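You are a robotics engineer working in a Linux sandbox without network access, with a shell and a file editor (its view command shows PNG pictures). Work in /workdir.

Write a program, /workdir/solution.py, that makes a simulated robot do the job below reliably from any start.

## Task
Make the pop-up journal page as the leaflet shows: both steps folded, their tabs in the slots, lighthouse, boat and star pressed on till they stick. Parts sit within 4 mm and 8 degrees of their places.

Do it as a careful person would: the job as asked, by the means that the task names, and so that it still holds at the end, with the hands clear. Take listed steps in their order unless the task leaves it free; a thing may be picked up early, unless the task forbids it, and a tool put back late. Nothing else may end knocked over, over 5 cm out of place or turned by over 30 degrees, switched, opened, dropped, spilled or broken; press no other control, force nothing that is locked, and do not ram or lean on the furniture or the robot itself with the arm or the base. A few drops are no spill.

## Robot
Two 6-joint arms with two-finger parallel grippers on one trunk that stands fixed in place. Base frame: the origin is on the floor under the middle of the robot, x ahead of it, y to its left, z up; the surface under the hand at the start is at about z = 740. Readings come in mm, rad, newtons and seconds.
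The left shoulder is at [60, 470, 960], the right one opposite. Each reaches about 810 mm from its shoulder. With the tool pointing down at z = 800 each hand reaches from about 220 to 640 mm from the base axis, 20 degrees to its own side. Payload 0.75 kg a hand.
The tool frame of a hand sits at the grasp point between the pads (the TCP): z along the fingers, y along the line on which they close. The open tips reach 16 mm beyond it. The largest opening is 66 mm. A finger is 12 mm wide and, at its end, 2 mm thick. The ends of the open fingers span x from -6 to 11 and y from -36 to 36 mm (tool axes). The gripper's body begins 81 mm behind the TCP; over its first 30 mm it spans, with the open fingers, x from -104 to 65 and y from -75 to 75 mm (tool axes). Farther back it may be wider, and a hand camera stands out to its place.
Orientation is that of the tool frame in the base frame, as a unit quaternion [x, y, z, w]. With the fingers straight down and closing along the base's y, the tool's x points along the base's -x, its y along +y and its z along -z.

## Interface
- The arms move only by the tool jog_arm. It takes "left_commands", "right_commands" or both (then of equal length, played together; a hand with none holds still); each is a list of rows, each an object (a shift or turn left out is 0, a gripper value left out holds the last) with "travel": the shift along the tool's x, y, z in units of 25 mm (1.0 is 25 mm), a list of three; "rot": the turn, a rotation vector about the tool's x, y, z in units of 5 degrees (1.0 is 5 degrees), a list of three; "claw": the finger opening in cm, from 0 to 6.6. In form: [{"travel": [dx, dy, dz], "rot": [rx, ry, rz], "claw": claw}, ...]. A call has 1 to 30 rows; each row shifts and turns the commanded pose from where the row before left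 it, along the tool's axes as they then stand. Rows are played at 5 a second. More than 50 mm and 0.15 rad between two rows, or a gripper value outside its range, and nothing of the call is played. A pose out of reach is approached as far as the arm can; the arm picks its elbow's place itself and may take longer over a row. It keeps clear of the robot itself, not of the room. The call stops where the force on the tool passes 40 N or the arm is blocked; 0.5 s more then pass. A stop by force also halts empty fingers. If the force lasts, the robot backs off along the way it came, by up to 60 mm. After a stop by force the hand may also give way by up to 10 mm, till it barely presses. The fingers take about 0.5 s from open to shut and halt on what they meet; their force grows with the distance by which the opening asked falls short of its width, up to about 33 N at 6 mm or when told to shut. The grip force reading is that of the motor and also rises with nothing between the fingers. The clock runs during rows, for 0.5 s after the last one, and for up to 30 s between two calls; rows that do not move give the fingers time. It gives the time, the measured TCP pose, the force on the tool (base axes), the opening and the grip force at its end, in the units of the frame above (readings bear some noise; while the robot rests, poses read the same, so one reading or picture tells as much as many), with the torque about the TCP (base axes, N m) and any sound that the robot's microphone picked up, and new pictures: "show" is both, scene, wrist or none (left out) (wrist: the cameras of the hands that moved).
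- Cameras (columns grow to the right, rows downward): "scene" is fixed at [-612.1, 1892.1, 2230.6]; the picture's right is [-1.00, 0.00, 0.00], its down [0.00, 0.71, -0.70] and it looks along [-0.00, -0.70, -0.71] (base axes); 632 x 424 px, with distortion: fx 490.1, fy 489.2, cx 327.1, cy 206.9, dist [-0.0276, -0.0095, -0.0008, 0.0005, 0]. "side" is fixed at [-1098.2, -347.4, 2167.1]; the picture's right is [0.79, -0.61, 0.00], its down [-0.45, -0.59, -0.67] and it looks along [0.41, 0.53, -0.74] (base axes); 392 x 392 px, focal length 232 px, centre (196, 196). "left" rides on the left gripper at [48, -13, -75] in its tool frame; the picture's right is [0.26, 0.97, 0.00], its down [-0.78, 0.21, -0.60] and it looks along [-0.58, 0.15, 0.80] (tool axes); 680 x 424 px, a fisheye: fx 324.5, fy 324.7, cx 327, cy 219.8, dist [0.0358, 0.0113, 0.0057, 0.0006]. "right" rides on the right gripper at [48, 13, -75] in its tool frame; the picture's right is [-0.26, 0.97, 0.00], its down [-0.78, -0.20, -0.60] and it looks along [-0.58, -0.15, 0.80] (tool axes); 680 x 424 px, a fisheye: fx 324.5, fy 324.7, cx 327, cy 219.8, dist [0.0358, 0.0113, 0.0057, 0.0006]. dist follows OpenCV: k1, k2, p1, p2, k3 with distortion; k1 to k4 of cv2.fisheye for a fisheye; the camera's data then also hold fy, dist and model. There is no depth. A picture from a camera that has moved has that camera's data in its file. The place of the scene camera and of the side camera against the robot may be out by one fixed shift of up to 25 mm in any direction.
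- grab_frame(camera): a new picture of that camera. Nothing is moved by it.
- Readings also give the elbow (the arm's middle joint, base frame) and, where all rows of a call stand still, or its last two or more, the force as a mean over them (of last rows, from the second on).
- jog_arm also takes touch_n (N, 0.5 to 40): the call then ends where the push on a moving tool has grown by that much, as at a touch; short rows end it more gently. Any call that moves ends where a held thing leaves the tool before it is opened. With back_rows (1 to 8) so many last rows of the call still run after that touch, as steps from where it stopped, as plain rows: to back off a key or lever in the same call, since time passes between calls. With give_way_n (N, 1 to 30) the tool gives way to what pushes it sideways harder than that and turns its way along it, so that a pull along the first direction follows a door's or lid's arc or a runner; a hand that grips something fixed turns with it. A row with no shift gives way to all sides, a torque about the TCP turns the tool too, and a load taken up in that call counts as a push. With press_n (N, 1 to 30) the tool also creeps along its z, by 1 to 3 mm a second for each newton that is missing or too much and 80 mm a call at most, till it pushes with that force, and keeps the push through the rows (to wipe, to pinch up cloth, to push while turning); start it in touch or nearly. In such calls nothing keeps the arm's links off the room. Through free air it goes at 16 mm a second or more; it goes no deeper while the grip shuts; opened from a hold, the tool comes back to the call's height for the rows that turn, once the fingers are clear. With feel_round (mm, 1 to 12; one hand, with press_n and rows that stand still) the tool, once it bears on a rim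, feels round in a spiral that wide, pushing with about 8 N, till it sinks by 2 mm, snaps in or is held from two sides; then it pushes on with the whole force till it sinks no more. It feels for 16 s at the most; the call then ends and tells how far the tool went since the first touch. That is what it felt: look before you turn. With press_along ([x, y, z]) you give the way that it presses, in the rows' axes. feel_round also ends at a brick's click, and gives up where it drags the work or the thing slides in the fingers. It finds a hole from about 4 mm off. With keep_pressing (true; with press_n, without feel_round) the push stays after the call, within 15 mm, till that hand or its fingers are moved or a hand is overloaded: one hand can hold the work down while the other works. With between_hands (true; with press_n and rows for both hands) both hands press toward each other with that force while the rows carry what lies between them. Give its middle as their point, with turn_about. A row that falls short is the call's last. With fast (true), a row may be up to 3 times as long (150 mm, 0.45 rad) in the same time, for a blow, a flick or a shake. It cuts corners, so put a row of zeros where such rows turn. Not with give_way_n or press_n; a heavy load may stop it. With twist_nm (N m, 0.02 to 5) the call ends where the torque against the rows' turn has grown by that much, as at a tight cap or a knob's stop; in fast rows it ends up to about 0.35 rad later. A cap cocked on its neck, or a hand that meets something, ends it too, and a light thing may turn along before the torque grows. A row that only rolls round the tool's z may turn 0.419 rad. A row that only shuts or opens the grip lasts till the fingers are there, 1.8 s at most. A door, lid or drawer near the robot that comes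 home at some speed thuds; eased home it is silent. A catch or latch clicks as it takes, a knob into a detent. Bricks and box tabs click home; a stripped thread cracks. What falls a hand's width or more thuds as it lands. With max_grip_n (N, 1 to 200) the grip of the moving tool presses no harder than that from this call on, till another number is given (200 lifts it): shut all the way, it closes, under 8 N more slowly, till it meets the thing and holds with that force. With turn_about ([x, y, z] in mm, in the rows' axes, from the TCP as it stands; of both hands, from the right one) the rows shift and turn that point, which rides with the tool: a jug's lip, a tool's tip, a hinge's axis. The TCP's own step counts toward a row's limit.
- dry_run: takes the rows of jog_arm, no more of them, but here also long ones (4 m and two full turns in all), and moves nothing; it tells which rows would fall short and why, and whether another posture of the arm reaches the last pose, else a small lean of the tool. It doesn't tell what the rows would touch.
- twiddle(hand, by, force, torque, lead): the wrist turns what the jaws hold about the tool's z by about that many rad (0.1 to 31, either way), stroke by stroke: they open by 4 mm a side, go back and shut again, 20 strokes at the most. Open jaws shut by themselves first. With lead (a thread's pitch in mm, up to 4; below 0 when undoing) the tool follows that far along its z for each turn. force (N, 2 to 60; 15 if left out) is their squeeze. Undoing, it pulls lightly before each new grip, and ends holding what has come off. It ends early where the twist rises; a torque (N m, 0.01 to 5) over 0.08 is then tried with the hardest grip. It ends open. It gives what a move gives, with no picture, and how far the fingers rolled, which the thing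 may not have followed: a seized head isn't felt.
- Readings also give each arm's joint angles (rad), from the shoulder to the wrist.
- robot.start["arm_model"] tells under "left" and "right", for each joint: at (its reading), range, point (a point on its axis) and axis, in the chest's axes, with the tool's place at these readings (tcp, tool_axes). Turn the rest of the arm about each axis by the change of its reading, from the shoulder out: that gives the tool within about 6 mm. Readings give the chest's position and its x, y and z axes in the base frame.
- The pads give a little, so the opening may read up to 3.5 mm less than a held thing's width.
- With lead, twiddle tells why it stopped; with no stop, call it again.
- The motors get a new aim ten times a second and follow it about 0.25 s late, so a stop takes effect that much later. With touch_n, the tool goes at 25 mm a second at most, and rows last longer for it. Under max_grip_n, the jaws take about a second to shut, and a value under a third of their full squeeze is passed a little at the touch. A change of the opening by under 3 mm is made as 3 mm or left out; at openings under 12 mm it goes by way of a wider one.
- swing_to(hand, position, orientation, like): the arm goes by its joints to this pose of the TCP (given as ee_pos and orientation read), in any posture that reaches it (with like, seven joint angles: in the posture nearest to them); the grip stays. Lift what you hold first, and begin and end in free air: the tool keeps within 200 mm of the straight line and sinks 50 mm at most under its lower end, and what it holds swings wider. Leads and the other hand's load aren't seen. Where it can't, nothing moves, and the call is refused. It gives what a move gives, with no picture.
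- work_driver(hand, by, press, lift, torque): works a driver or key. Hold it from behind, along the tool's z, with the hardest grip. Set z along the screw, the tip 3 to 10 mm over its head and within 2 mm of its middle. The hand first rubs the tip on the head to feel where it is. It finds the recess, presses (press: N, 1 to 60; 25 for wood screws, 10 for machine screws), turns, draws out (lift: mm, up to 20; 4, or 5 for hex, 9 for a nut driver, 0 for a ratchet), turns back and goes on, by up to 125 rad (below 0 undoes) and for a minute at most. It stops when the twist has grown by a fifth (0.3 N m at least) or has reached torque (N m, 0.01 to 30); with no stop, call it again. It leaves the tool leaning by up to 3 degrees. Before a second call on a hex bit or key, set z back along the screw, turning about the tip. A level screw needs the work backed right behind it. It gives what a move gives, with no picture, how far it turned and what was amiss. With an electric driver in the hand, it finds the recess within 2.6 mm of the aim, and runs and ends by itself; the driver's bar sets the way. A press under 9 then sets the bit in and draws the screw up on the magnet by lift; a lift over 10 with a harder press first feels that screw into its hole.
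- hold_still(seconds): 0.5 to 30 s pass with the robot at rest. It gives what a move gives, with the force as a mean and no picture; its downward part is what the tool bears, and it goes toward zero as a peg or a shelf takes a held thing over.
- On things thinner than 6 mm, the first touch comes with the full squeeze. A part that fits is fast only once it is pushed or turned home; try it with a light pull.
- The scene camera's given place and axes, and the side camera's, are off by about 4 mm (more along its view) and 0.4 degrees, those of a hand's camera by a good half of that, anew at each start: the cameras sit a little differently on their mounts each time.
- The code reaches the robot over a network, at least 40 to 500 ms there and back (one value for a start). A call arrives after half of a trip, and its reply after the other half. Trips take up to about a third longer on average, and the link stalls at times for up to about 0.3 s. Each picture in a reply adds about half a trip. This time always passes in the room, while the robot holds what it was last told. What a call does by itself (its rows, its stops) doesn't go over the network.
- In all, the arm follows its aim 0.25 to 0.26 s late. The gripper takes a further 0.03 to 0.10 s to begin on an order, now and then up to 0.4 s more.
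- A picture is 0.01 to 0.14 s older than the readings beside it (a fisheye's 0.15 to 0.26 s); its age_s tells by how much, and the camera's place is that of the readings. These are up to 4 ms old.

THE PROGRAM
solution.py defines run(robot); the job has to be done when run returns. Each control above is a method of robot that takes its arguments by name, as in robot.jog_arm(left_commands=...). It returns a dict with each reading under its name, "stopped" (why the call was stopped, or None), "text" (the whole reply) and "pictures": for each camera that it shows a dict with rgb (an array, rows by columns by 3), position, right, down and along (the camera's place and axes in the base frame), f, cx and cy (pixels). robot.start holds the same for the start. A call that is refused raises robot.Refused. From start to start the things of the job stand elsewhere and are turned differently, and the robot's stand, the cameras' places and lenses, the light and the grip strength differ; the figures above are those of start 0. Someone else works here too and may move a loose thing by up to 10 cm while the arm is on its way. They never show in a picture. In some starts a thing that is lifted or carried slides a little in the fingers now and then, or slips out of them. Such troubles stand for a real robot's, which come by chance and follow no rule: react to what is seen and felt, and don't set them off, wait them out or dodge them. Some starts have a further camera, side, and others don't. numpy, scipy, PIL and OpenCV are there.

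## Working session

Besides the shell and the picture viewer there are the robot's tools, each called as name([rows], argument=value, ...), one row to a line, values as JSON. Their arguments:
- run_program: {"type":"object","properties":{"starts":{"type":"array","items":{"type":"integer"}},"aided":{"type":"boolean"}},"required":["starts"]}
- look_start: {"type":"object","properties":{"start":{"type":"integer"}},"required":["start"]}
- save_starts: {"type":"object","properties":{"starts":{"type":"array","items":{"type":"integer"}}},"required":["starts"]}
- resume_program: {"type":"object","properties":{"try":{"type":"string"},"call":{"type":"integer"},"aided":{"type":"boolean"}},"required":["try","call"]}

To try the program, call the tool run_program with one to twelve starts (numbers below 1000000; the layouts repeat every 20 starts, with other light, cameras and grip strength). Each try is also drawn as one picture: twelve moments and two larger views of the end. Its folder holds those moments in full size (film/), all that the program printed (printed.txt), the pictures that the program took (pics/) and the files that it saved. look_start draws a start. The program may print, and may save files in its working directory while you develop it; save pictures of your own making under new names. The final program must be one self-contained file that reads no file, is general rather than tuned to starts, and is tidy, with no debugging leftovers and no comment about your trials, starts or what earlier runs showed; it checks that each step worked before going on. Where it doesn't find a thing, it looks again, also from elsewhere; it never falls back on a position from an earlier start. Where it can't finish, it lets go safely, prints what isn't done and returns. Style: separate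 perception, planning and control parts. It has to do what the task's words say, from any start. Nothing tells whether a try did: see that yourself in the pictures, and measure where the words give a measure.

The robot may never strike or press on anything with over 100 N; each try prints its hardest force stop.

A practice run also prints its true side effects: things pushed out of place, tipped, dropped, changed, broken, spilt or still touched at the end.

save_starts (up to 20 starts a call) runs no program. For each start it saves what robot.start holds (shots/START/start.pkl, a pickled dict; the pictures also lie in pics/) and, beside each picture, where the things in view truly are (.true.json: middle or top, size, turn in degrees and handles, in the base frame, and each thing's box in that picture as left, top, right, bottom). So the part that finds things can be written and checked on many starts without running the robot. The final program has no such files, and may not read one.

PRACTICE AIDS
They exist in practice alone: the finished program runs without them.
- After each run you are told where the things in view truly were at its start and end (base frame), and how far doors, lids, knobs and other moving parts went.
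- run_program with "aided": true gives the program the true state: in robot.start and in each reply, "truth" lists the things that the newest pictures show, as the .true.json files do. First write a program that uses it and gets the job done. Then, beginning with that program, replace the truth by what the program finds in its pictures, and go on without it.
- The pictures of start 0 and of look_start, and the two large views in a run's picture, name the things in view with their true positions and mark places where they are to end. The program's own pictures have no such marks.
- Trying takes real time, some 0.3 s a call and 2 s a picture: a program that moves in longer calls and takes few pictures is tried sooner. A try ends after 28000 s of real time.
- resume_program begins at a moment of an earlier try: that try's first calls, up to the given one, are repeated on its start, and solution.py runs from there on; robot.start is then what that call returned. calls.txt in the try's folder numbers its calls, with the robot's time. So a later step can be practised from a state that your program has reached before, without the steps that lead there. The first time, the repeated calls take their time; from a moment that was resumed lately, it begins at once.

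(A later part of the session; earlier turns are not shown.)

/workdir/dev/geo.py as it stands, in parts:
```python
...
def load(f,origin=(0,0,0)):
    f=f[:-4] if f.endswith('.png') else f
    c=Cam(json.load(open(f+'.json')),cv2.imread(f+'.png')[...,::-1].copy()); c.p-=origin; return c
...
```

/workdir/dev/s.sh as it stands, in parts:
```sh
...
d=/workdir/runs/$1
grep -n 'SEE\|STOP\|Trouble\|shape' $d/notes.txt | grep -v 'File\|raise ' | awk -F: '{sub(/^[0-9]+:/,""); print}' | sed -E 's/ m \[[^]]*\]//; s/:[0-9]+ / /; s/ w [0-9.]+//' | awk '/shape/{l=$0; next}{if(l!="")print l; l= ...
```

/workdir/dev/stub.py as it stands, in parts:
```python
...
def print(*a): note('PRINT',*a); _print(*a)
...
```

```bash
cd /workdir; grep -v 'look\|room' runs/062_start19/notes.txt | sed -n '22,200p' | cut -c1-150 | grep -v 'rise\|travel' | head -110
```

```text
#341 press_down:89 l [-30 47 1] m [0.3 0.1 0 ] w 0.0 g25 pg357,33,1 [-29.9 62.5 0.2] yaw -1.0 tilt 0
#342 press_star:458 l [-30 47 1] m [0.2 0 -0 ] w 0.0 g26 pg357,33,1 [-29.9 62.5 0.2] yaw -1.0 tilt 0
#343 let_up:92 l [-30 47 1] m [0.2 0 0.2] w 0.0 g25 pg357,33,1 [-29.9 62.5 0.2] yaw -1.0 tilt 0
#344 let_up:93 l [-30 46 17] m [-0.2 -0.8 0.5] w 0.0 g26 pg357,33,1 [-29.9 62.5 1.2] yaw -1.0 tilt 0
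#345 view_star:447 l [-30 47 120] m [-0 0.3 0.5] w 0.0 g26 pg357,33,1 [-29.9 62.5 1.2] yaw -1.0 tilt 0
#346 view_star:447 l [-30 62 121] m [0.4 -0.1 0.7] w 65.9 g0 pg357,33,1 [-29.9 62.5 1.2] yaw -1.0 tilt 0
#347 view_star:447 l [-30 62 62] m [0.3 -0.2 0.3] w 65.9 g0 pg357,33,1 [-29.9 62.5 1.2] yaw -1.0 tilt 0
#348 view_star:447 l [-30 62 61] m [0.2 -0 0.1] w 65.9 g0 pg357,33,1 [-29.9 62.5 1.2] yaw -1.0 tilt 0
SEE view_star star [-30.2 62.2 0.7] -0.4 sh 0.84 err [-0.3 -0.3 -0.5] 0.6
PRINT The star sits 0.3 mm and 0.5 degrees off its place.
#349 hold:97 r [-25 -114 165] m [1.3 -0.4 0 ] w 65.5 g0 pg357,33,1 [-29.9 62.5 1.2] yaw -1.0 tilt 0
#350 hold:97 r [-26 -113 73] m [0.4 0.2 -0.4] w 65.5 g0 pg357,33,1 [-29.9 62.5 1.2] yaw -1.0 tilt 0
#351 hold:97 r [-26 -113 73] m [0.2 0.1 -0.6] w 65.5 g0 pg357,33,1 [-29.9 62.5 1.2] yaw -1.0 tilt 0
#352 hold:98 r [-25 -115 72] m [0.3 -0.1 -1.1] w 0.0 g24 pg357,33,1 [-29.9 62.5 1.2] yaw -1.0 tilt 0
#353 press_down:86 r [-26 -88 11] m [0 0.4 -0.3] w 0.0 g24 pg357,33,1 [-29.9 62.5 1.2] yaw -1.0 tilt 0
#354 press_down:88 r [-27 -87 4] m [-0.9 1.5 0.9] w 0.0 g24 pg357,33,1 [-29.9 62.5 1.2] yaw -1.0 tilt 0
#355 press_down:89 r [-27 -87 4] m [-0.5 1.5 0.3] w 0.0 g24 pg357,33,1 [-29.9 62.5 0.2] yaw -1.0 tilt 0
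#356 press_down:86 l [-30 62 9] m [-0.4 -0.2 0.2] w 65.9 g0 pg357,33,1 [-29.9 63.5 0.2] yaw -1.0 tilt 0
#357 press_down:88 l [-32 62 1] m [-1.7 0.1 -0.7] w 65.9 g0 pg357,34,1 [-29.9 62.5 0.2] yaw -1.0 tilt 0
#358 press_down:89 l [-32 62 0] m [-1.7 0.3 -1 ] w 65.7 g0 pg357,34,1 [-29.9 62.5 0.2] yaw -1.0 tilt 0
#359 l [-49 61 0] m [-6.5 -0.8 -1.1] w 65.9 g0 pg357,34,1 [-29.9 62.5 0.2] yaw -1.0 tilt 0
#360 l [-51 60 0] m [-9.1 -2.1 -1 ] w 65.9 g0 pg357,34,1 [-29.9 62.5 0.2] yaw -1.0 tilt 0
drag 3 [2.6 -2.5 0.4]
#361 let_up:92 l [-48 62 0] m [-5.5 -0.5 -0.7] w 65.9 g0 pg357,34,1 [-29.9 62.5 0.2] yaw -1.0 tilt 0
#362 let_up:93 l [-45 60 16] m [-3.1 -2.4 -0.6] w 65.9 g0 pg357,34,1 [-29.9 62.5 0.2] yaw -1.0 tilt 0
#363 press_down:86 l [-31 63 9] m [-0.6 0.9 -0.4] w 65.9 g0 pg357,34,1 [-29.9 62.5 0.2] yaw -1.0 tilt 0
#364 press_down:88 l [-30 62 1] m [0.2 0.3 -0.5] w 65.9 g0 pg358,34,1 [-29.9 62.5 0.2] yaw -1.0 tilt 0
#365 press_down:89 l [-30 63 0] m [0.2 0.6 -0.9] w 65.7 g0 pg358,34,1 [-29.9 62.5 0.2] yaw -1.0 tilt 0
#366 l [-63 58 1] m [-20.6 -4.2 -0.4] w 65.7 g0 pg358,34,1 [-30.9 62.5 0.2] yaw -1.0 tilt 0
#367 l [-63 58 1] m [-20.8 -4.2 -0.4] w 65.9 g0 pg357,34,1 [-29.9 62.5 0.2] yaw -1.0 tilt 0
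drag 8 [5.1 0.6 3.8]
#368 let_up:92 l [-48 63 1] m [-5.7 1.1 -0.7] w 65.9 g0 pg357,34,1 [-29.9 62.5 0.2] yaw -1.0 tilt 0
#369 let_up:93 l [-45 60 16] m [-2.8 -1.8 -0.5] w 65.9 g0 pg358,34,1 [-30.9 63.5 0.2] yaw -1.0 tilt 0
#370 l [-45 60 16] m [-2.6 -2.2 -0.1] w 65.9 g0 pg358,34,1 [-30.9 63.5 0.2] yaw -1.0 tilt 0
#371 view_star:447 l [-42 62 120] m [0.2 0 -0.1] w 65.9 g0 pg358,35,1 [-29.9 62.5 0.2] yaw -1.0 tilt 0
#372 view_star:447 l [-31 62 120] m [-0.6 0.1 0.4] w 65.9 g0 pg358,35,1 [-29.9 62.5 0.2] yaw -1.0 tilt 0
#373 view_star:447 l [-30 62 61] m [0.3 -0.2 0.1] w 65.9 g0 pg358,35,1 [-29.9 62.5 0.2] yaw -1.0 tilt 0
#374 view_star:447 l [-30 62 61] m [0.2 -0.1 -0.2] w 65.9 g0 pg358,35,1 [-29.9 62.5 0.2] yaw -1.0 tilt 0
SEE view_star star [-30.3 62.3 0.7] -0.5 sh 0.84 err [-0.4 -0.3 0.5] 0.5
#375 view_cutout:317 l [-31 61 115] m [0.5 0.5 -0.1] w 65.9 g0 pg358,35,1 [30.8 57.5 0.2] yaw 0.0 tilt 91 [90 90 91]
#376 view_cutout:317 l [-35 58 117] m [-0.3 -0.5 1.6] w 65.9 g0 pg358,35,1 [30.8 57.5 0.2] yaw 0.0 tilt 91 [90 90 91]
#377 view_cutout:317 l [-35 58 104] m [-0.8 -0.1 -1 ] w 65.9 g0 pg358,35,1 [30.8 57.5 0.2] yaw 0.0 tilt 91 [90 90 91]
#378 view_cutout:317 l [-36 58 104] m [-0.9 -0 -1.2] w 65.9 g0 pg358,35,1 [31.8 57.5 0.2] yaw 0.0 tilt 91 [90 90 91]
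SEE view_cutout ligh [30.7 58.3 47.1] -0.1 sh 1.0 err [-0.3 0.8 -0.1] -0.1
#379 l [-36 58 124] m [-1 0.2 -1 ] w 65.9 g0 pg358,35,1 [31.8 58.5 0.2] yaw 0.0 tilt 91 [90 90 91]
#380 l [31 57 126] m [0.2 -1.8 0.7] w 30.0 g0 pg358,35,1 [31 58.5 0.2] yaw 0.0 tilt 90 [90 90 91]
#381 l [30 59 108] m [-0.7 0.3 0.6] w 30.0 g0 pg358,35,1 [31 58.5 0.2] yaw 0.0 tilt 90 [90 90 91]
#382 l [31 59 71] m [-0.2 0.2 -0.7] w 30.0 g0 pg358,35,1 [31 58.5 0.2] yaw 0.0 tilt 90 [90 90 91]
#383 l [31 59 69] m [-0.2 1 -3.5] w 0.8 g33 pg358,35,1 [31 58.5 0.2] yaw 0.0 tilt 90 [90 90 90]
#384 l [31 60 69] m [-0.2 1.2 -3.5] w 0.8 g33 pg358,35,1 [31 58.5 0.2] yaw -1.0 tilt 90 [90 90 90]
#385 l [29 59 71] m [0.7 0.9 -1.1] w 0.8 g33 pg359,35,1 [28 58.5 2.2] yaw 0.0 tilt 90 [90 90 90]
#386 l [28 59 71] m [0.5 1 -1 ] w 0.8 g33 pg359,35,1 [27 58.5 2.2] yaw 0.0 tilt 90 [90 90 90]
pull 3 [4.6 -4 -1.1]
#387 l [26 59 72] m [0.7 0.8 -0.6] w 0.8 g32 pg359,35,1 [25 57.6 3.2] yaw 0.0 tilt 90 [90 90 90]
#388 l [25 59 72] m [0.6 0.7 -0.6] w 0.8 g33 pg359,35,1 [25 57.6 3.2] yaw 0.0 tilt 90 [90 90 90]
pull 6 [2.7 -3 -1.2]
#389 l [22 58 71] m [1.1 -0.1 -0.7] w 0.8 g33 pg359,35,1 [21 57.6 3.2] yaw 0.0 tilt 90 [90 90 90]
#390 l [22 58 72] m [0.9 0 -0.6] w 0.8 g33 pg359,35,1 [21 57.6 3.2] yaw 0.0 tilt 90 [90 90 90]
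pull 10 [3.4 -3.2 -1 ]
#391 l [31 58 72] m [-0.4 -0.4 0.3] w 0.8 g33 pg359,36,1 [30 55.5 4.2] yaw 0.0 tilt 90 [90 90 90]
#392 l [30 58 72] m [-0.4 -0.4 0.3] w 7.6 g0 pg359,36,1 [29.3 55.5 4.2] yaw 0.0 tilt 88 [89 90 90]
#393 l [31 58 64] m [0.1 -0.1 0.3] w 7.6 g0 pg359,36,0 [27.5 55 0.3] yaw 0.0 tilt 87 [89 90 90]
#394 l [32 58 64] m [0.2 0 -0.1] w 23.6 g0 pg359,36,0 [27.5 55 0.3] yaw 0.0 tilt 87 [89 90 90]
#395 l [32 60 115] m [0.7 1.5 -1.7] w 23.6 g0 pg359,36,0 [28.5 55 0.3] yaw 0.0 tilt 87 [89 90 90]
#396 view_cutout:317 l [-34 60 114] m [0.2 1.6 -0.6] w 65.9 g0 pg360,36,0 [27.5 55 0.3] yaw 0.0 tilt 87 [89 90 90]
#397 view_cutout:317 l [-34 58 105] m [0.8 -0.5 -0 ] w 65.9 g0 pg360,36,0 [27.5 55 0.3] yaw 0.0 tilt 87 [89 90 90]
#398 view_cutout:317 l [-34 58 105] m [0.6 -0.4 -0.3] w 65.9 g0 pg360,36,0 [27.5 55 0.3] yaw 0.0 tilt 87 [89 90 90]
SEE view_cutout ligh [31.2 55.1 47 ] -0.0 sh 1.0 err [1.2 0.1 -0.2] -0.0
#399 let_up:92 r [-27 -84 4] m [-0.9 4.4 1.3] w 0.0 g23 pg360,36,0 [16.6 -52 1.2] yaw 0.0 tilt 91 [90 90 91]
#400 let_up:93 r [-29 -87 17] m [-3.2 1.2 -1 ] w 0.0 g24 pg360,36,0 [16.6 -52 1.2] yaw 0.0 tilt 91 [90 90 91]
#401 unhold:103 r [-29 -86 165] m [-3.3 2.1 -0.2] w 0.0 g24 pg360,36,0 [16.6 -52 1.2] yaw 0.0 tilt 91 [90 90 91]
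#402 unhold:103 r [26 -341 251] m [1.6 -1.7 1.3] w 65.9 g0 pg360,36,0 [16.6 -52 1.2] yaw 0.0 tilt 91 [90 90 91]
#403 l [-36 58 164] m [-0.2 0.3 -0.6] w 65.9 g0 pg360,36,0 [16.6 -52 1.2] yaw 0.0 tilt 91 [90 90 91]
#404 l [26 327 250] m [1.4 1.3 0.1] w 65.9 g0 pg360,36,0 [16.6 -52 1.2] yaw 0.0 tilt 91 [90 90 91]
#405 hold:97 l [-26 114 165] m [0.5 0.4 -0.3] w 65.9 g0 pg360,36,0 [16.6 -52 1.2] yaw 0.0 tilt 91 [90 90 91]
#406 hold:97 l [-27 113 72] m [-0.5 -0.4 -1.2] w 65.9 g0 pg360,36,0 [16.6 -52 1.2] yaw 0.0 tilt 91 [90 90 91]
#407 hold:97 l [-27 113 72] m [-0.7 -0.3 -1.4] w 65.9 g0 pg360,36,0 [16.6 -52 1.2] yaw 0.0 tilt 91 [90 90 91]
#408 hold:98 l [-27 113 71] m [-0.5 -0.4 -2.4] w 0.0 g26 pg360,36,0 [16.6 -52 1.2] yaw 0.0 tilt 91 [90 90 91]
#409 press_down:86 l [-26 89 10] m [-0.4 0.4 -0.8] w 0.0 g26 pg360,36,0 [16.6 -52 1.2] yaw 0.0 tilt 91 [90 90 91]
#410 press_down:88 l [-26 88 4] m [0.3 -0.4 0.7] w 0.0 g26 pg360,36,0 [16.6 -52 1.2] yaw 0.0 tilt 91 [90 90 91]
#411 press_down:89 l [-25 87 3] m [1.1 -1.3 -0.1] w 0.0 g26 pg360,36,0 [16.6 -52 1.2] yaw 0.0 tilt 91 [90 90 91]
#412 view_cutout:317 r [-49 -50 116] m [-0.3 1.8 0.5] w 65.9 g0 pg361,35,1 [15.7 -52.3 1.2] yaw 0.0 tilt 91 [90 90 91]
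#413 view_cutout:317 r [-50 -51 105] m [-1.2 1 -0 ] w 65.9 g0 pg361,35,1 [15.7 -52.3 1.2] yaw 0.0 tilt 91 [90 90 91]
#414 view_cutout:317 r [-50 -51 105] m [-1.3 0.9 -0.3] w 65.9 g0 pg361,35,1 [15.7 -52.3 1.2] yaw 0.0 tilt 91 [90 90 91]
SEE view_cutout boat [16.4 -52 34 ] -0.0 sh 1.0 err [1.4 0.3 -1.2] -0.0
#415 r [-55 -53 125] m [-1.8 0.6 0 ] w 65.9 g0 pg361,35,1 [16.7 -52.3 1.2] yaw 0.0 tilt 91 [90 90 91]
#416 r [19 -53 125] m [2.3 -1.1 0.4] w 30.0 g0 pg361,35,1 [16.7 -52.3 1.2] yaw 0.0 tilt 91 [90 90 91]
#417 r [20 -53 92] m [3.6 -1.1 0.3] w 30.0 g0 pg362,35,1 [15.7 -52.3 1.2] yaw 0.0 tilt 91 [90 90 91]
#418 r [20 -54 56] m [3.5 -2.1 -0.6] w 30.0 g0 pg362,34,1 [15.7 -51.3 1.2] yaw 0.0 tilt 91 [90 90 91]
#419 r [13 -52 54] m [-3.2 -0.3 -3.3] w 30.0 g0 pg362,34,1 [16.7 -51.3 1.2] yaw 0.0 tilt 91 [90 90 91]
#420 r [15 -50 59] m [-1.5 1.6 1.6] w 30.0 g0 pg362,34,1 [16.7 -51.3 1.2] yaw 0.0 tilt 91 [90 90 91]
#421 r [16 -51 57] m [-0 1 0.5] w 30.0 g0 pg362,34,1 [16.7 -51.3 1.2] yaw 0.0 tilt 91 [90 90 91]
#422 r [16 -52 56] m [0.1 0 -0.5] w 0.8 g33 pg362,34,1 [15.7 -52.3 0.2] yaw -1.0 tilt 91 [90 90 91]
#423 r [16 -52 57] m [0.2 -0.2 -0.3] w 0.8 g33 pg362,34,1 [15.7 -52.3 0.2] yaw -1.0 tilt 91 [90 90 91]
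#424 r [14 -52 56] m [0.6 0.3 -0.5] w 0.8 g32 pg362,34,1 [12.7 -52.2 0.2] yaw -1.0 tilt 91 [90 90 91]
#425 r [14 -52 57] m [0.5 0.3 -0.4] w 0.8 g33 pg362,34,1 [12.7 -52.2 0.2] yaw -1.0 tilt 91 [90 90 91]
pull 3 [2.8 4.2 -0.4]
#426 r [11 -53 56] m [1.2 -0.6 -0.5] w 0.8 g33 pg362,34,1 [10.7 -53.2 0.2] yaw -1.0 tilt 91 [90 90 91]
#427 r [11 -52 57] m [1 -0.5 -0.4] w 0.8 g33 pg362,34,1 [10.7 -53.2 0.2] yaw -1.0 tilt 91 [90 90 91]
pull 6 [4.2 4.2 0.4]
#428 r [8 -52 56] m [1.6 -0.1 -0.6] w 0.8 g33 pg362,34,1 [6.7 -52.1 0.2] yaw -1.0 tilt 91 [90 90 91]
#429 r [8 -52 56] m [1.4 -0.2 -0.5] w 0.8 g33 pg362,34,1 [6.7 -52.1 0.2] yaw -1.0 tilt 91 [90 90 91]
pull 10 [4.3 4.5 0.2]
#430 r [14 -51 57] m [-1.9 0.8 0.3] w 0.8 g33 pg362,34,1 [12.1 -51.2 1.2] yaw 0.0 tilt 90 [90 90 91]
#431 r [15 -51 57] m [-1.2 1.4 0.4] w 7.6 g0 pg363,34,1 [15.1 -50.3 1.2] yaw -1.0 tilt 90 [90 90 91]
#432 r [15 -51 48] m [-1.6 1 -0.7] w 7.6 g0 pg363,34,1 [15.1 -49.3 0.2] yaw -1.0 tilt 90 [90 90 91]
#433 r [16 -51 48] m [-0.7 0.8 -1.1] w 23.6 g0 pg363,34,1 [14.2 -49.3 -0.1] yaw -1.0 tilt 102 [90 90 91]
#434 r [16 -52 102] m [-0.1 -0.4 -0.4] w 23.6 g0 pg363,34,1 [10.1 -50.2 1.2] yaw -1.0 tilt 180 [90 90 91]
#435 view_cutout:317 r [16 -52 115] m [-0.4 -0.5 -0.4] w 23.6 g0 pg363,34,1 [10.1 -50.2 1.2] yaw -1.0 tilt 180 [90 90 91]
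#436 view_cutout:317 r [-49 -52 115] m [-0.1 0.3 -0.2] w 65.9 g0 pg363,34,1 [11.1 -50.2 1.2] yaw -1.0 tilt 180 [90 90 91]
```

View /workdir/runs/062_start19/film.png

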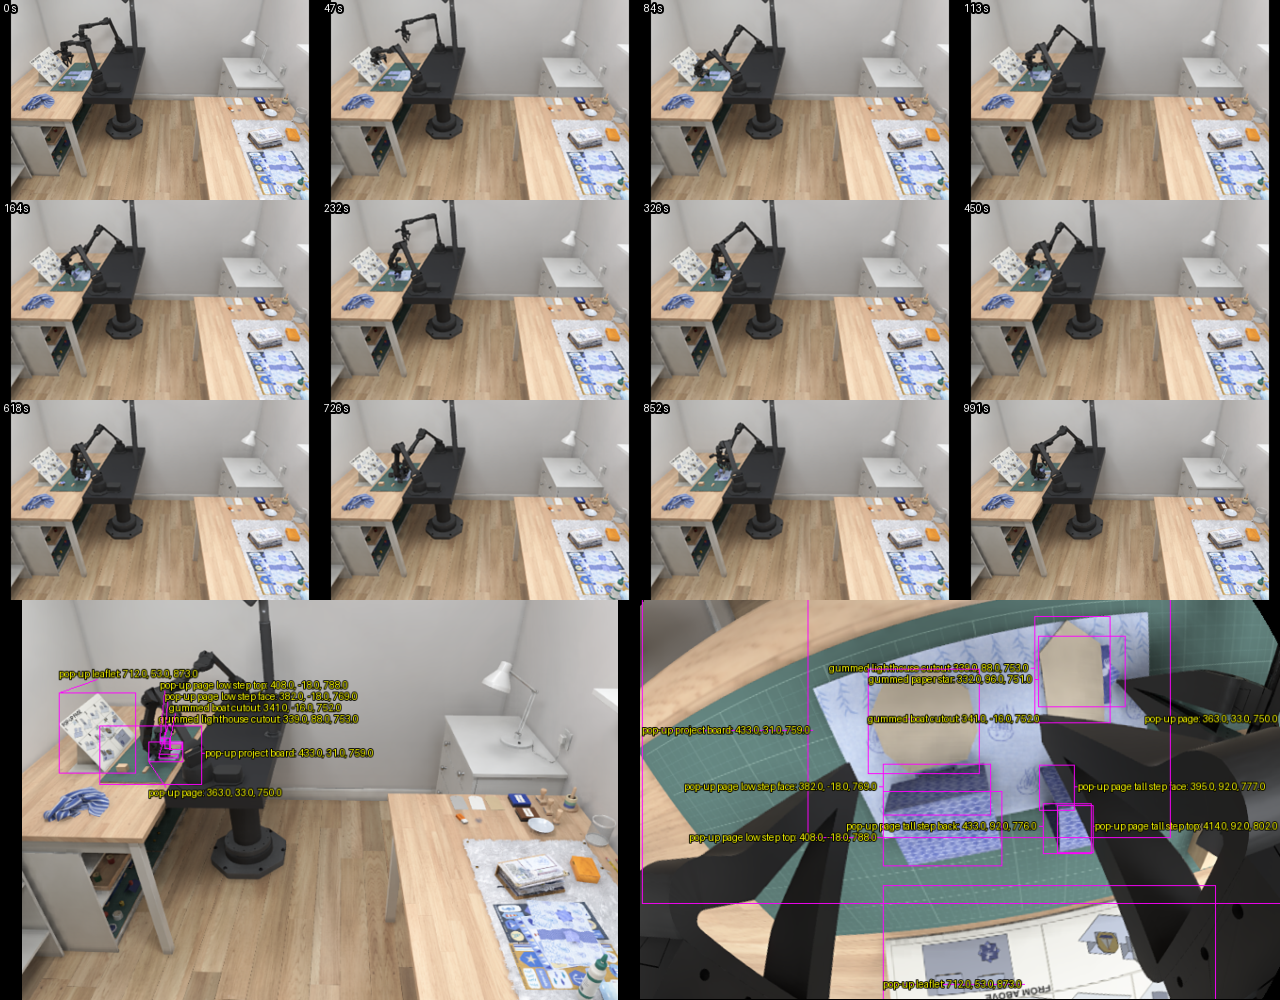

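```bash
cd /workdir; for s in 44 67; do echo == $s; sed -n '/checkpoint mount_cutout.lighthouse/,$p' runs/061_start$s/notes.txt | grep -v ' look \|room' | sed -E 's/ pg[-0-9,]+//' | sed -n '12,42p' | cut -c1-140; done
```

```text
== 44
#185 take_cutout:268 l [12 216 96] m [1.3 -0.3 0.8] w 1.0 g19 [12 219 25.2] yaw 1.0 tilt 90 [88 91 88]
#186 aim_cutout:274 l [11 216 128] m [0.3 0.2 0.5] w 1.0 g20 [11 220 56.2] yaw 1.0 tilt 90 [88 91 88]
#187 aim_cutout:274 l [17 101 126] m [-0.9 -2.1 -0.5] w 1.0 g19 [7.3 104 55.6] yaw 0.0 tilt 83 [88 91 88]
#188 aim_cutout:274 l [16 101 125] m [-1.7 -1.9 -0.8] w 1.0 g20 [6.3 104 53.6] yaw 0.0 tilt 83 [88 91 88]
#189 aim_cutout:274 l [16 101 124] m [-1.8 -1.8 -1 ] w 1.0 g19 [6.3 104 53.6] yaw 0.0 tilt 83 [88 91 88]
#190 aim_cutout:275 l [19 59 99] m [1.7 1.4 -1.8] w 1.0 g19 [10.3 60 27.6] yaw 0.0 tilt 83 [88 91 88]
#191 aim_cutout:278 l [26 57 78] m [0.6 -0.7 0.9] w 1.0 g19 [16.3 58 7.6] yaw 0.0 tilt 83 [88 91 88]
#192 aim_cutout:280 l [26 57 78] m [0.8 -0.8 0.9] w 1.0 g20 [17.3 57 7.6] yaw 0.0 tilt 83 [88 91 88]
SEE aim_cutout ligh [23.6 57.2 54.8] 0.1 sh 0.86 err [0.6 0.2 0.6] 0.1
checkpoint stand_cutout.lighthouse 192
#193 stand_cutout:292 l [27 59 73] m [0 1.7 -0.9] w 1.0 g19 [18.3 60 1.6] yaw 0.0 tilt 83 [88 91 88]
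#194 stand_cutout:293 l [30 57 75] m [2.6 -0.8 1 ] w 1.0 g19 [21.1 58 3.5] yaw 0.0 tilt 84 [88 91 88]
#195 stand_cutout:293 l [27 59 74] m [-0.2 1.2 0.6] w 1.0 g19 [17.3 59 3.6] yaw 0.0 tilt 83 [88 91 88]
#196 stand_cutout:295 l [27 58 71] m [0.1 0.3 1.5] w 1.0 g20 [17.3 58.1 0.6] yaw -1.0 tilt 83 [88 91 88]
#197 stand_cutout:297 l [27 58 71] m [0.2 0.2 1.5] w 1.0 g20 [17.3 58.1 0.6] yaw -1.0 tilt 83 [88 91 88]
#198 shear_off:308 l [27 58 71] m [0.2 0.1 1.5] w 8.2 g0 [19.5 58.3 -0.3] yaw -3.0 tilt 82 [88 91 88]
#199 shear_off:309 l [25 58 60] m [-2.3 0.3 -1.7] w 8.2 g0 [18.5 58.3 0.7] yaw -3.0 tilt 82 [88 91 88]
#200 shear_off:310 l [25 58 56] m [-2.8 0.8 -1.7] w 24.0 g0 [18.6 58.2 0.6] yaw -1.0 tilt 76 [88 91 88]
#201 shear_off:311 l [26 58 110] m [-0.9 0 -0.1] w 24.0 g0 [-24.9 58 0.8] yaw 0.0 tilt 42 [88 91 88]
#202 view_cutout:317 l [27 57 114] m [-0.5 -0.6 -0.6] w 24.0 g0 [-24.9 58 0.8] yaw 0.0 tilt 42 [88 91 88]
#203 view_cutout:317 l [-37 59 113] m [-2.4 0.8 -1.8] w 65.6 g0 [-24.9 58 0.8] yaw 0.0 tilt 42 [88 91 88]
#204 view_cutout:317 l [-36 56 105] m [-1.4 -1.7 -0 ] w 65.6 g0 [-24.9 58 0.8] yaw 0.0 tilt 42 [88 91 88]
#205 view_cutout:317 l [-36 56 105] m [-1.5 -1.6 -0.1] w 65.6 g0 [-24.9 58 0.8] yaw 0.0 tilt 42 [88 91 88]
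SEE view_cutout ligh [18.4 57.4 46.8] -1.5 sh 0.33 err [8.4 -0.6 14.6] -1.5
#206 view_cutout:317 l [-37 57 115] m [-1.9 -1.8 -0 ] w 65.6 g0 [-24.9 58 0.8] yaw 0.0 tilt 42 [88 91 88]
#207 view_cutout:317 l [-34 84 114] m [0.3 0.6 -0.7] w 65.6 g0 [-24.9 58 0.8] yaw 0.0 tilt 42 [88 91 88]
#208 view_cutout:317 l [-35 86 103] m [-0.8 2.8 -1.7] w 65.6 g0 [-24.9 58 0.8] yaw 0.0 tilt 42 [88 91 88]
#209 view_cutout:317 l [-36 86 103] m [-1 3.2 -2 ] w 65.6 g0 [-24.9 58 0.8] yaw 0.0 tilt 42 [88 91 88]
SEE view_cutout ligh [38.3 59 45.1] 0.2 sh 0.2 err [28.3 1 12.9] 0.2
PRINT Stopped: the lighthouse does not stand at its step Not done: the lighthouse, the boat, the star.
#210 let_go:471 l [-36 87 103] m [-1.4 3.7 -2.4] w 65.6 g0 [-24.9 58 0.8] yaw 0.0 tilt 42 [88 91 88]
== 67
#166 take_cutout:265 l [53 215 70] m [-2.2 -1.7 -0.3] w 1.5 g18 [48.5 220 -1.7] yaw 1.0 tilt 87 [86 93 86]
#167 take_cutout:266 l [53 215 70] m [-2.6 -1.8 -0.2] w 1.5 g17 [48.5 220 -1.7] yaw 1.0 tilt 87 [86 93 86]
#168 take_cutout:268 l [53 215 96] m [-2.2 -1.8 0.5] w 0.7 g33 [53 220 24.2] yaw 0.0 tilt 90 [86 93 86]
#169 aim_cutout:274 l [53 216 127] m [-2.2 -1.6 0 ] w 0.7 g33 [53 220 55.2] yaw 0.0 tilt 90 [86 93 86]
#170 aim_cutout:274 l [16 101 128] m [-2.8 -1.4 0.5] w 0.7 g33 [7.3 104 55.6] yaw 0.0 tilt 83 [86 93 86]
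#171 aim_cutout:274 l [17 100 125] m [-2 -2.1 -0.9] w 0.7 g33 [8.3 104 53.6] yaw 0.0 tilt 83 [86 93 86]
#172 aim_cutout:274 l [17 100 125] m [-2.1 -1.9 -1.1] w 0.7 g33 [8.3 104 53.6] yaw 0.0 tilt 83 [86 93 86]
#173 aim_cutout:275 l [20 60 101] m [1.5 2.4 0.1] w 0.7 g33 [12.3 62 29.6] yaw 0.0 tilt 83 [86 93 86]
#174 aim_cutout:278 l [28 57 78] m [0.9 -0.4 -0.2] w 0.7 g33 [19.3 59 6.6] yaw 0.0 tilt 83 [86 93 86]
#175 aim_cutout:280 l [28 57 78] m [1.1 -0.5 -0.1] w 0.7 g33 [19.3 59 6.6] yaw 0.0 tilt 83 [86 93 86]
SEE aim_cutout ligh [25.1 58.9 53.7] -0.4 sh 0.69 err [0.1 -0.1 0.5] -0.4
checkpoint stand_cutout.lighthouse 175
#176 stand_cutout:292 l [30 56 75] m [1.4 0.5 0.7] w 0.7 g33 [21.3 58 3.6] yaw 0.0 tilt 83 [86 93 86]
#177 stand_cutout:295 l [29 56 72] m [0.8 0.1 1.3] w 0.7 g33 [20.3 58 0.6] yaw 0.0 tilt 83 [86 93 86]
#178 stand_cutout:297 l [30 56 72] m [0.9 0.1 1.3] w 0.7 g33 [21.3 58 0.6] yaw 0.0 tilt 83 [86 93 86]
#179 shear_off:308 l [30 56 71] m [0.9 0.1 0.8] w 7.8 g0 [20.6 58.1 -0.2] yaw -1.0 tilt 81 [86 93 86]
#180 shear_off:309 l [29 56 61] m [-0.3 0.4 -1 ] w 7.8 g0 [20.8 58.1 -0.1] yaw -1.0 tilt 80 [86 93 86]
#181 shear_off:310 l [29 57 58] m [-0.3 0.9 -0.1] w 23.7 g0 [20.8 58 0.8] yaw 0.0 tilt 75 [86 93 86]
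#182 shear_off:311 l [28 58 110] m [-0.7 1.8 -0.4] w 23.7 g0 [-22.9 58 0.8] yaw 0.0 tilt 42 [86 93 86]
#183 view_cutout:317 l [29 57 115] m [0.1 1.2 -0.2] w 23.7 g0 [-22.9 58 0.8] yaw 0.0 tilt 42 [86 93 86]
#184 view_cutout:317 l [-35 59 115] m [-0.2 1.1 -0.3] w 65.9 g0 [-22.9 58 0.8] yaw 0.0 tilt 42 [86 93 86]
#185 view_cutout:317 l [-35 59 105] m [-0.7 0.9 -0.5] w 65.9 g0 [-22.9 58 0.8] yaw 0.0 tilt 42 [86 93 86]
#186 view_cutout:317 l [-36 59 104] m [-1 1.2 -1 ] w 65.9 g0 [-22.9 58 0.8] yaw 0.0 tilt 42 [86 93 86]
SEE view_cutout ligh [18.4 56.8 47 ] 0.7 sh 0.3 err [6.4 -1.2 14.8] 0.7
#187 view_cutout:317 l [-34 59 115] m [0.2 0.1 0.4] w 65.9 g0 [-22.9 58 0.8] yaw 0.0 tilt 42 [86 93 86]
#188 view_cutout:317 l [-31 84 115] m [3.4 0.8 0 ] w 65.9 g0 [-22.9 58 0.8] yaw 0.0 tilt 42 [86 93 86]
#189 view_cutout:317 l [-32 85 105] m [2.5 1.9 0.5] w 65.9 g0 [-22.9 58 0.8] yaw 0.0 tilt 42 [86 93 86]
#190 view_cutout:317 l [-32 85 105] m [2.3 2.1 0.3] w 65.9 g0 [-22.9 58 0.8] yaw 0.0 tilt 42 [86 93 86]
SEE view_cutout ligh [25.5 58.6 44.4] 1.7 sh 0.43 err [13.5 0.6 12.2] 1.7
PRINT Stopped: the lighthouse does not stand at its step Not done: the lighthouse, the boat, the star.
#191 let_go:471 l [-35 85 103] m [-0.1 1.7 -2.1] w 65.9 g0 [-22.9 58 0.8] yaw 0.0 tilt 42 [86 93 86]
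```

```bash
cd /workdir; echo == 18; sed -n '/checkpoint latch.low/,/checkpoint mount_cutout.ligh/p' runs/061_start18/notes.txt | grep 'tuck_in\|SEE' | sed -E 's/ pg[-0-9,]+//' | cut -c1-130; python3 - <<'E'
import pickle,numpy as np
P=pickle.load(open('/workdir/runs/061_start18/pics.pkl','rb'))
last=None
for e in P:
    T={t['name']:t for t in e['truth']}
    f=[T.get(f'pop-up page low step {p}',{}).get('now') for p in ('back','top','face')]
    if e['n']>120: print(e['n'],e['where'],e['hand'],f)
E
```

```text
== 18
#138 tuck_in:203 r [51 -126 130] m [0.4 -0.7 0.4] w 65.7 g0 [91 59 45] tab [-13.2 53 ]
#139 tuck_in:203 r [29 -60 129] m [-1.9 2 -0.9] w 65.7 g0 [91 59 45] tab [-13.2 53 ]
#140 tuck_in:203 r [27 -62 87] m [-3.9 -0.1 -0 ] w 65.7 g0 [91 59 45] tab [-13.2 53 ]
#141 tuck_in:204 r [39 -65 17] m [1.5 -3 -1 ] w 66.0 g1 [87 95 56] tab [-0.8 2.4]
#143 tuck_in:206 l [-4 77 3] m [2.4 -4.1 0.1] w 0.0 g24 [89 89 90] tab [16.9 -0.1]
#144 tuck_in:206 r [44 -65 20] m [1 -2.8 -0.1] w 54.3 g2 [89 89 90] tab [16.9 -0.1]
#145 tuck_in:210 r [44 -64 11] m [1.1 -2.3 0.4] w 54.1 g1 [90 90 90] tab [18.1 -1.2] click
#146 tuck_in:211 r [42 -64 10] m [-0.6 -2.3 -0.6] w 66.0 g0 [90 90 90] tab [18.1 -1.2]
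#147 tuck_in:212 r [45 -63 101] m [2.5 -0.9 -0.3] w 66.0 g0 [90 90 90] tab [18.1 -1.2]
SEE latch low [90 89 89] 0.96 true [90 90 90]
137 push_over:194 right [90.9, 59.0, 45.2]
151 latch:218 right [89.5, 89.7, 90.4]
160 find:252 left [89.5, 89.7, 90.4]
171 aim_cutout:274 left [89.5, 89.7, 90.4]
175 aim_cutout:280 left [89.5, 89.7, 90.4]
186 view_cutout:317 left [89.5, 89.7, 90.4]
192 hold:97 right [89.5, 89.7, 90.4]
213 view_cutout:317 left [89.4, 89.6, 90.3]
218 find:252 right [89.4, 89.6, 90.3]
232 aim_cutout:274 right [89.4, 89.6, 90.3]
235 aim_cutout:280 right [89.4, 89.6, 90.3]
239 aim_cutout:280 right [89.4, 89.6, 90.3]
252 view_cutout:317 right [89.4, 89.6, 90.3]
258 hold:97 left [89.4, 89.6, 90.3]
281 view_cutout:317 right [78.2, 67.9, 52.9]
288 hold:97 left [78.2, 67.9, 52.9]
313 view_cutout:317 right [90.7, 84.3, -1.9]
317 view_cutout:317 right [90.7, 84.3, -1.9]
```

```bash
cd /workdir; sed -n '/checkpoint stand_cutout.boat/,$p' runs/061_start18/notes.txt | grep -v ' look \|room\|hold:\|let_up\|unhold' | sed -E 's/ pg[-0-9,]+//' | sed -n '1,52p' | cut -c1-140
```

```text
checkpoint stand_cutout.boat 239
#240 stand_cutout:292 r [13 -49 62] m [0.6 2.8 1.3] w 0.9 g31 [9 -49 5.3] yaw 0.0 tilt 85 [89 90 90]
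#241 stand_cutout:293 r [10 -54 59] m [-2.4 -2.3 -2.2] w 0.9 g30 [6 -55 2.3] yaw 0.0 tilt 85 [89 90 90]
#242 stand_cutout:293 r [13 -52 62] m [0.4 -0.1 0.6] w 0.9 g31 [9 -52 4.3] yaw 0.0 tilt 85 [89 90 90]
#243 stand_cutout:295 r [13 -52 58] m [-0.1 -0.6 0.5] w 0.9 g31 [7.4 -52 0.4] yaw 0.0 tilt 84 [89 90 90]
#244 stand_cutout:297 r [13 -52 58] m [0.1 -0.7 0.5] w 0.9 g31 [7.4 -52 0.4] yaw 0.0 tilt 84 [89 90 90]
#245 shear_off:308 r [13 -53 56] m [0.2 -1.1 -1 ] w 7.7 g0 [9.5 -53.2 0.4] yaw 4.0 tilt 84 [89 90 90]
#246 shear_off:309 r [13 -54 48] m [-0.3 -2.1 -1.4] w 7.7 g0 [9.9 -53.3 0.5] yaw 4.0 tilt 83 [89 90 90]
#247 shear_off:310 r [13 -54 42] m [-0.8 -2.5 -3.4] w 23.7 g0 [9.3 -53.3 0.5] yaw 4.0 tilt 82 [89 90 90]
#248 shear_off:311 r [14 -51 96] m [0.7 0.9 -1.1] w 23.7 g0 [9.3 -53.3 0.5] yaw 4.0 tilt 82 [89 90 90]
#249 view_cutout:317 r [14 -50 115] m [1.1 1.7 -0.4] w 23.7 g0 [9.3 -53.3 0.5] yaw 4.0 tilt 82 [89 90 90]
#250 view_cutout:317 r [-50 -54 113] m [-1.3 -2 -2.1] w 66.0 g0 [9.3 -53.3 0.5] yaw 4.0 tilt 82 [89 90 90]
#251 view_cutout:317 r [-49 -51 105] m [-0.3 1.1 0.1] w 66.0 g0 [9.3 -53.3 0.5] yaw 4.0 tilt 82 [89 90 90]
#252 view_cutout:317 r [-49 -51 105] m [-0.4 1 -0.2] w 66.0 g0 [9.3 -53.3 0.5] yaw 4.0 tilt 82 [89 90 90]
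SEE view_cutout boat [13.4 -52.8 33.8] 3.4 sh 1.0 err [-0.6 0.2 -0.4] -0.6
checkpoint press_cutout.boat 252
#253 press_cutout:343 r [-48 -52 117] m [-0.3 0.8 1.9] w 66.0 g0 [9.3 -53.3 0.5] yaw 4.0 tilt 82 [89 90 90]
#254 press_cutout:343 r [41 -54 113] m [1.5 -2.1 -1.6] w 66.0 g0 [9.3 -53.3 0.5] yaw 4.0 tilt 82 [89 90 90]
#255 press_cutout:343 r [43 -54 90] m [2.8 -2.1 -1.6] w 66.0 g0 [9.3 -53.3 0.5] yaw 4.0 tilt 82 [89 90 90]
#260 press_down:86 l [-25 90 10] m [0.5 1.6 -1.1] w 0.0 g25 [9.3 -53.3 0.5] yaw 4.0 tilt 82 [89 90 90]
#261 press_down:87 l [-27 89 11] m [-0.6 0.5 -0.6] w 0.0 g24 [9.3 -53.3 0.5] yaw 4.0 tilt 82 [89 90 90]
#262 press_down:88 l [-24 87 5] m [2.1 -1.4 2.2] w 0.0 g24 [9.3 -53.3 0.5] yaw 4.0 tilt 82 [89 90 90]
#263 press_down:89 l [-24 88 3] m [2 -0.9 -0 ] w 0.0 g24 [9.3 -53.3 0.5] yaw 4.0 tilt 82 [89 90 90]
#264 press_cutout:345 r [41 -54 44] m [0.7 -1.5 -1.6] w 66.0 g0 [8.3 -53.3 0.5] yaw 4.0 tilt 82 [89 90 90]
#265 press_cutout:346 r [39 -50 47] m [-1.2 2.2 1 ] w 66.0 g0 [8.3 -53.3 0.5] yaw 4.0 tilt 82 [89 90 90]
#266 press_cutout:346 r [38 -52 46] m [-2.2 -0 -0.2] w 66.0 g0 [8.3 -53.3 0.5] yaw 4.0 tilt 82 [89 90 90]
#267 press_cutout:347 r [57 -52 34] m [15.8 -0.3 14.9] w 66.0 g0 [-2.3 -51.6 1.5] yaw -1.0 tilt 49 [60 105 64]
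#268 press_cutout:348 r [58 -52 35] m [16.5 -0.1 15.7] w 64.9 g21 [-0.4 -51.6 0.8] yaw -1.0 tilt 51 [60 103 68]
#269 press_cutout:349 r [58 -52 35] m [16.5 -0.1 15.6] w 64.7 g21 [-0.4 -51.6 0.8] yaw -1.0 tilt 51 [60 103 68]
#270 press_cutout:350 r [58 -52 35] m [15.2 -0 15.9] w 64.7 g21 [0.1 -51.6 1.4] yaw -1.0 tilt 52 [61 103 68]
#271 press_cutout:351 r [58 -52 35] m [15.4 -0.1 16 ] w 64.4 g20 [1.1 -51.6 1.4] yaw -1.0 tilt 52 [61 102 70]
#272 press_cutout:352 r [58 -52 34] m [15.9 -0.2 14.8] w 66.0 g0 [1.6 -51.6 0.8] yaw -1.0 tilt 51 [58 105 68]
#273 press_cutout:353 r [45 -52 111] m [2.8 -0.3 2 ] w 66.0 g0 [-23.1 -50.9 47.1] yaw -2.0 tilt 19 [78 68 53]
#278 view_cutout:317 r [44 -53 117] m [1.8 -0.6 1.8] w 66.0 g0 [-23.1 -50.9 47.1] yaw -2.0 tilt 19 [78 68 53]
#279 view_cutout:317 r [-50 -49 115] m [-1.4 3.2 0.5] w 66.0 g0 [-23.1 -50.9 47.1] yaw -2.0 tilt 19 [78 68 53]
#280 view_cutout:317 r [-50 -52 103] m [-1.5 -0.3 -1.8] w 66.0 g0 [-23.1 -50.9 47.1] yaw -2.0 tilt 19 [78 68 53]
#281 view_cutout:317 r [-50 -52 103] m [-1.5 -0.1 -2.3] w 66.0 g0 [-23.1 -50.9 47.1] yaw -2.0 tilt 19 [78 68 53]
SEE view_cutout boat [38.1 -54.3 33.5] -2.8 sh 0.66 err [29.1 -2.3 -24.7] -0.8
checkpoint press_cutout.boat 281
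#282 press_cutout:343 r [-52 -51 115] m [-1.8 -0.1 -0.3] w 66.0 g0 [-23.1 -50.9 47.1] yaw -2.0 tilt 19 [78 68 53]
#283 press_cutout:343 r [67 -54 115] m [1.8 -1.8 -0.3] w 66.0 g0 [-23.1 -50.9 47.1] yaw -2.0 tilt 19 [78 68 53]
#284 press_cutout:343 r [68 -53 92] m [2.7 -0.6 0.1] w 66.0 g0 [-23.1 -50.9 47.1] yaw -2.0 tilt 19 [78 68 53]
#290 press_down:86 l [-27 86 9] m [-0.9 -2.5 -2 ] w 0.0 g24 [-23.1 -50.9 47.1] yaw -2.0 tilt 19 [78 68 53]
#291 press_down:87 l [-29 88 9] m [-2.7 -0.8 -1.9] w 0.0 g25 [-23.1 -50.9 47.1] yaw -2.0 tilt 19 [78 68 53]
#292 press_down:87 l [-26 89 11] m [0.1 0.2 -0 ] w 0.0 g24 [-23.1 -50.9 47.1] yaw -2.0 tilt 19 [78 68 53]
#293 press_down:88 l [-25 89 4] m [1.1 0.3 0.5] w 0.0 g24 [-23.1 -50.9 48.1] yaw -2.0 tilt 19 [78 68 53]
#294 press_down:89 l [-25 89 3] m [1.4 0.3 -0.1] w 0.0 g25 [-23.1 -50.9 48.1] yaw -2.0 tilt 19 [78 68 53]
#295 press_cutout:345 r [64 -53 47] m [-0.5 -0.8 1.2] w 66.0 g0 [-15.3 -51.1 1.4] yaw -2.0 tilt 42 [71 103 47]
#296 press_cutout:346 r [62 -50 46] m [-3 2 0.4] w 66.0 g0 [-17.8 -51.1 7.3] yaw -2.0 tilt 38 [71 101 45]
#297 press_cutout:346 r [65 -49 48] m [-0.4 3.2 1.6] w 66.0 g0 [-17.4 -51.1 3.8] yaw -2.0 tilt 39 [71 103 45]
#298 press_cutout:346 r [63 -52 45] m [-1.8 -0.3 -1.1] w 66.0 g0 [-16 -51.1 1.3] yaw -2.0 tilt 40 [71 105 44]
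#299 press_cutout:347 r [59 -54 21] m [5.1 -2.3 1.8] w 65.9 g0 [-25.5 -50.9 1.3] yaw -2.0 tilt 17 [71 129 4]
```

```bash
cd /workdir; for r in 060_start11 060_start12 060_start15 060_start16 060_start19 061_start10 061_start14 061_start17 061_start18 061_start23 061_start26 061_start44 061_start67; do echo "== $r"; grep 'shear_off' runs/$r/notes.txt | sed -E 's/ pg[-0-9,]+//; s/^#[0-9]+ shear_off:3//; s/ g[0-9]+//; s/ m \[[^]]*\]//; s/ w [0-9.]+//; s/yaw //; s/tilt /t/' | awk '{printf "%s | ", $0; if (NR%4==0) print ""}' | sed -E 's/(08|09|10) ([lr]) (\[[^]]*\]) (\[[^]]*\]) ([-0-9]+) (t[0-9]+) \[[^]]*\]/\3\4\6/g; s/11 [lr] \[[^]]*\] //' | cut -c1-200; done
```

```text
== 060_start11
08 l [28 54 72] [22.1 57.8 0.5] -9.0 t84 [86 92 87] | 09 l [28 54 62] [23.1 57.8 0.5] -9.0 t84 [86 92 87] | 10 l [29 55 57] [22.5 57 0.7] -9.0 t82 [86 92 87] | [22.5 57 0.7] -9.0 t82 [86 92 87] | 
08 r [14 -51 58] [9.6 -51.4 0.4] 3.0 t84 [85 94 85] | 09 r [16 -54 47] [10.4 -51.5 0.5] 3.0 t82 [85 94 85] | 10 r [17 -53 44] [10.2 -50.6 0.7] 3.0 t80 [85 94 85] | [10.2 -50.6 0.7] 3.0 t80 [85 94 85] 
== 060_start12
08 l [27 59 70] [19.5 57.8 -0.3] -3.0 t82 [90 89 92] | 09 l [27 59 61] [18.7 57.7 -0.2] -2.0 t81 [90 89 92] | 10 l [26 59 56] [19.2 57.9 0.2] -2.0 t78 [90 89 92] | [18.4 58.5 0.4] 0.0 t77 [90 89 92] |
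08 r [12 -55 55] [15.5 -51.7 0.2] 3.0 t91 [88 91 91] | 09 r [14 -55 46] [15.9 -51.7 0.2] 2.0 t90 [88 91 91] | 10 r [13 -56 42] [15.9 -51.7 0.2] 2.0 t90 [88 91 91] | [15.9 -51.7 0.2] 2.0 t90 [88 91 91]
== 060_start15
08 l [29 58 71] [19.7 58.3 -0.2] -2.0 t81 [89 90 90] | 09 l [27 61 60] [18.8 58.1 -0.1] -1.0 t80 [89 90 90] | 10 l [29 62 57] [19.2 58.2 0.2] -1.0 t78 [89 90 90] | [19.2 58.2 0.2] -1.0 t78 [89 90 90] 
08 r [14 -52 57] [10.4 -53 0.4] 0.0 t84 [88 91 90] | 09 r [14 -52 49] [9.9 -53 0.5] 0.0 t83 [88 91 90] | 10 r [14 -53 46] [10.5 -53 0.8] 0.0 t79 [88 91 90] | [10.5 -53 0.8] 0.0 t79 [88 91 90] | 
== 060_start16
08 l [25 55 70] [17.6 58 -0.2] 0.0 t81 [91 89 90] | 09 l [27 56 62] [17 58 0.1] 0.0 t79 [91 89 90] | 10 l [26 57 57] [16.6 58 0.6] 0.0 t76 [91 89 90] | [16.6 58 0.6] 0.0 t76 [91 89 90] | 
08 r [15 -52 58] [12 -53.2 0.3] 4.0 t85 [87 92 87] | 09 r [12 -53 47] [11.6 -53.1 0.3] 3.0 t86 [87 92 87] | 10 r [14 -52 43] [11.5 -53.2 0.4] 3.0 t84 [87 92 87] | [11.5 -53.2 0.4] 3.0 t84 [87 92 87] |
== 060_start19
08 l [28 58 72] [22.1 58.5 0.5] -6.0 t84 [88 91 89] | 09 l [27 58 61] [22.1 58.5 0.5] -6.0 t84 [88 91 89] | 10 l [28 57 58] [21.7 58.6 0.8] -5.0 t81 [88 91 89] | [21.7 58.6 0.8] -5.0 t81 [88 91 89] | 
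08 r [12 -51 55] [9.4 -52 0.4] 0.0 t84 [89 89 90] | 09 r [11 -53 46] [10 -52.1 0.3] 1.0 t85 [89 89 90] | 10 r [12 -53 42] [9.5 -52.1 0.8] 1.0 t79 [89 89 90] | [9.5 -52 0.8] 0.0 t79 [89 89 90] | 
== 061_start10
08 l [30 56 71] [23.3 57.7 0.6] -7.0 t83 [87 91 90] | 09 l [29 57 62] [23.3 57.3 0.6] -3.0 t83 [87 91 90] | 10 l [30 57 58] [23.7 57.4 0.8] -3.0 t81 [87 91 90] | [23.7 57.4 0.8] -3.0 t81 [87 91 90] | 
08 r [15 -48 57] [13.1 -52.3 0.3] 6.0 t85 [86 93 89] | 09 r [15 -48 48] [13 -53.3 0.3] 5.0 t85 [86 93 89] | 10 r [15 -48 44] [13 -53.3 0.3] 5.0 t85 [86 93 89] | [13 -53.3 0.3] 5.0 t85 [86 93 89] | 
== 061_start14
08 l [26 57 69] [18.4 58.6 -0.3] -1.0 t82 [91 88 91] | 09 l [27 57 61] [17.8 58.6 -0.1] -1.0 t80 [91 88 91] | 10 l [27 60 56] [17.4 58.5 0.4] 0.0 t77 [91 88 91] | [17.4 58.5 0.4] 0.0 t77 [91 88 91] | 
08 r [13 -53 54] [11.6 -53 0.3] 6.0 t86 [87 92 89] | 09 r [14 -53 47] [11.4 -53.1 0.4] 6.0 t84 [87 92 89] | 10 r [14 -54 43] [11.4 -53.1 0.4] 6.0 t84 [87 92 89] | [11.4 -53.1 0.4] 6.0 t84 [87 92 89] |
== 061_start17
08 l [27 56 73] [20.3 56 0.6] -5.0 t83 [90 89 92] | 09 l [27 57 62] [20.5 57.1 0.7] -5.0 t82 [90 89 92] | 10 l [27 58 58] [21.5 57.1 0.7] -5.0 t82 [90 89 92] | [21.5 57.1 0.7] -5.0 t82 [90 89 92] | 
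08 r [20 -52 57] [11.4 -51.8 0.8] 1.0 t79 [81 99 82] | 09 r [21 -52 48] [10.7 -51.7 0.2] 0.0 t76 [81 99 82] | 10 r [21 -53 43] [9.4 -51.7 0.9] 0.0 t72 [81 99 82] | [9.4 -51.7 0.9] 0.0 t72 [81 99 82] |
== 061_start18
08 l [25 59 68] [18.5 57.1 -0.3] -1.0 t82 [91 88 91] | 09 l [26 59 60] [18.6 57.1 -0.2] -1.0 t81 [91 88 91] | 10 l [26 60 56] [18.2 57.2 0.2] -1.0 t78 [91 88 91] | [17.4 57 0.4] 0.0 t77 [91 88 91] | 
08 r [13 -53 56] [9.5 -53.2 0.4] 4.0 t84 [89 90 90] | 09 r [13 -54 48] [9.9 -53.3 0.5] 4.0 t83 [89 90 90] | 10 r [13 -54 42] [9.3 -53.3 0.5] 4.0 t82 [89 90 90] | [9.3 -53.3 0.5] 4.0 t82 [89 90 90] | 
== 061_start23
08 l [24 58 71] [18.3 58.1 0.6] -2.0 t83 [90 89 92] | 09 l [25 58 61] [18.4 59 -0.3] -1.0 t82 [90 89 92] | 10 l [25 58 56] [17.4 58.2 0.4] -1.0 t77 [90 89 92] | [17.6 58 0.6] 0.0 t76 [90 89 92] | 
08 r [14 -52 57] [10.7 -51.5 0.5] 0.0 t83 [86 93 88] | 09 r [15 -51 49] [10.5 -51.5 0.6] 0.0 t81 [86 93 88] | 10 r [14 -53 43] [10.7 -51.4 -0.1] 0.0 t78 [86 93 88] | [10.7 -51.4 -0.1] 0.0 t78 [86 93 8
== 061_start26
08 l [29 58 69] [22.5 58.1 -0.3] -1.0 t82 [86 92 87] | 09 l [29 59 59] [22.6 58.1 -0.2] -1.0 t81 [86 92 87] | 10 l [29 60 56] [21.6 58 0.6] 0.0 t76 [86 92 87] | [19.8 58 0.8] 0.0 t75 [86 92 87] | 
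08 r [12 -52 54] [7.9 -53 0.5] 0.0 t83 [91 89 91] | 09 r [11 -53 46] [7.9 -53 0.5] 0.0 t83 [91 89 91] | 10 r [13 -52 43] [8.5 -53 0.8] 0.0 t79 [91 89 91] | [8.5 -53 0.8] 0.0 t79 [91 89 91] | 
== 061_start44
08 l [27 58 71] [19.5 58.3 -0.3] -3.0 t82 [88 91 88] | 09 l [25 58 60] [18.5 58.3 0.7] -3.0 t82 [88 91 88] | 10 l [25 58 56] [18.6 58.2 0.6] -1.0 t76 [88 91 88] | [-24.9 58 0.8] 0.0 t42 [88 91 88] | 
== 061_start67
08 l [30 56 71] [20.6 58.1 -0.2] -1.0 t81 [86 93 86] | 09 l [29 56 61] [20.8 58.1 -0.1] -1.0 t80 [86 93 86] | 10 l [29 57 58] [20.8 58 0.8] 0.0 t75 [86 93 86] | [-22.9 58 0.8] 0.0 t42 [86 93 86] | 
```

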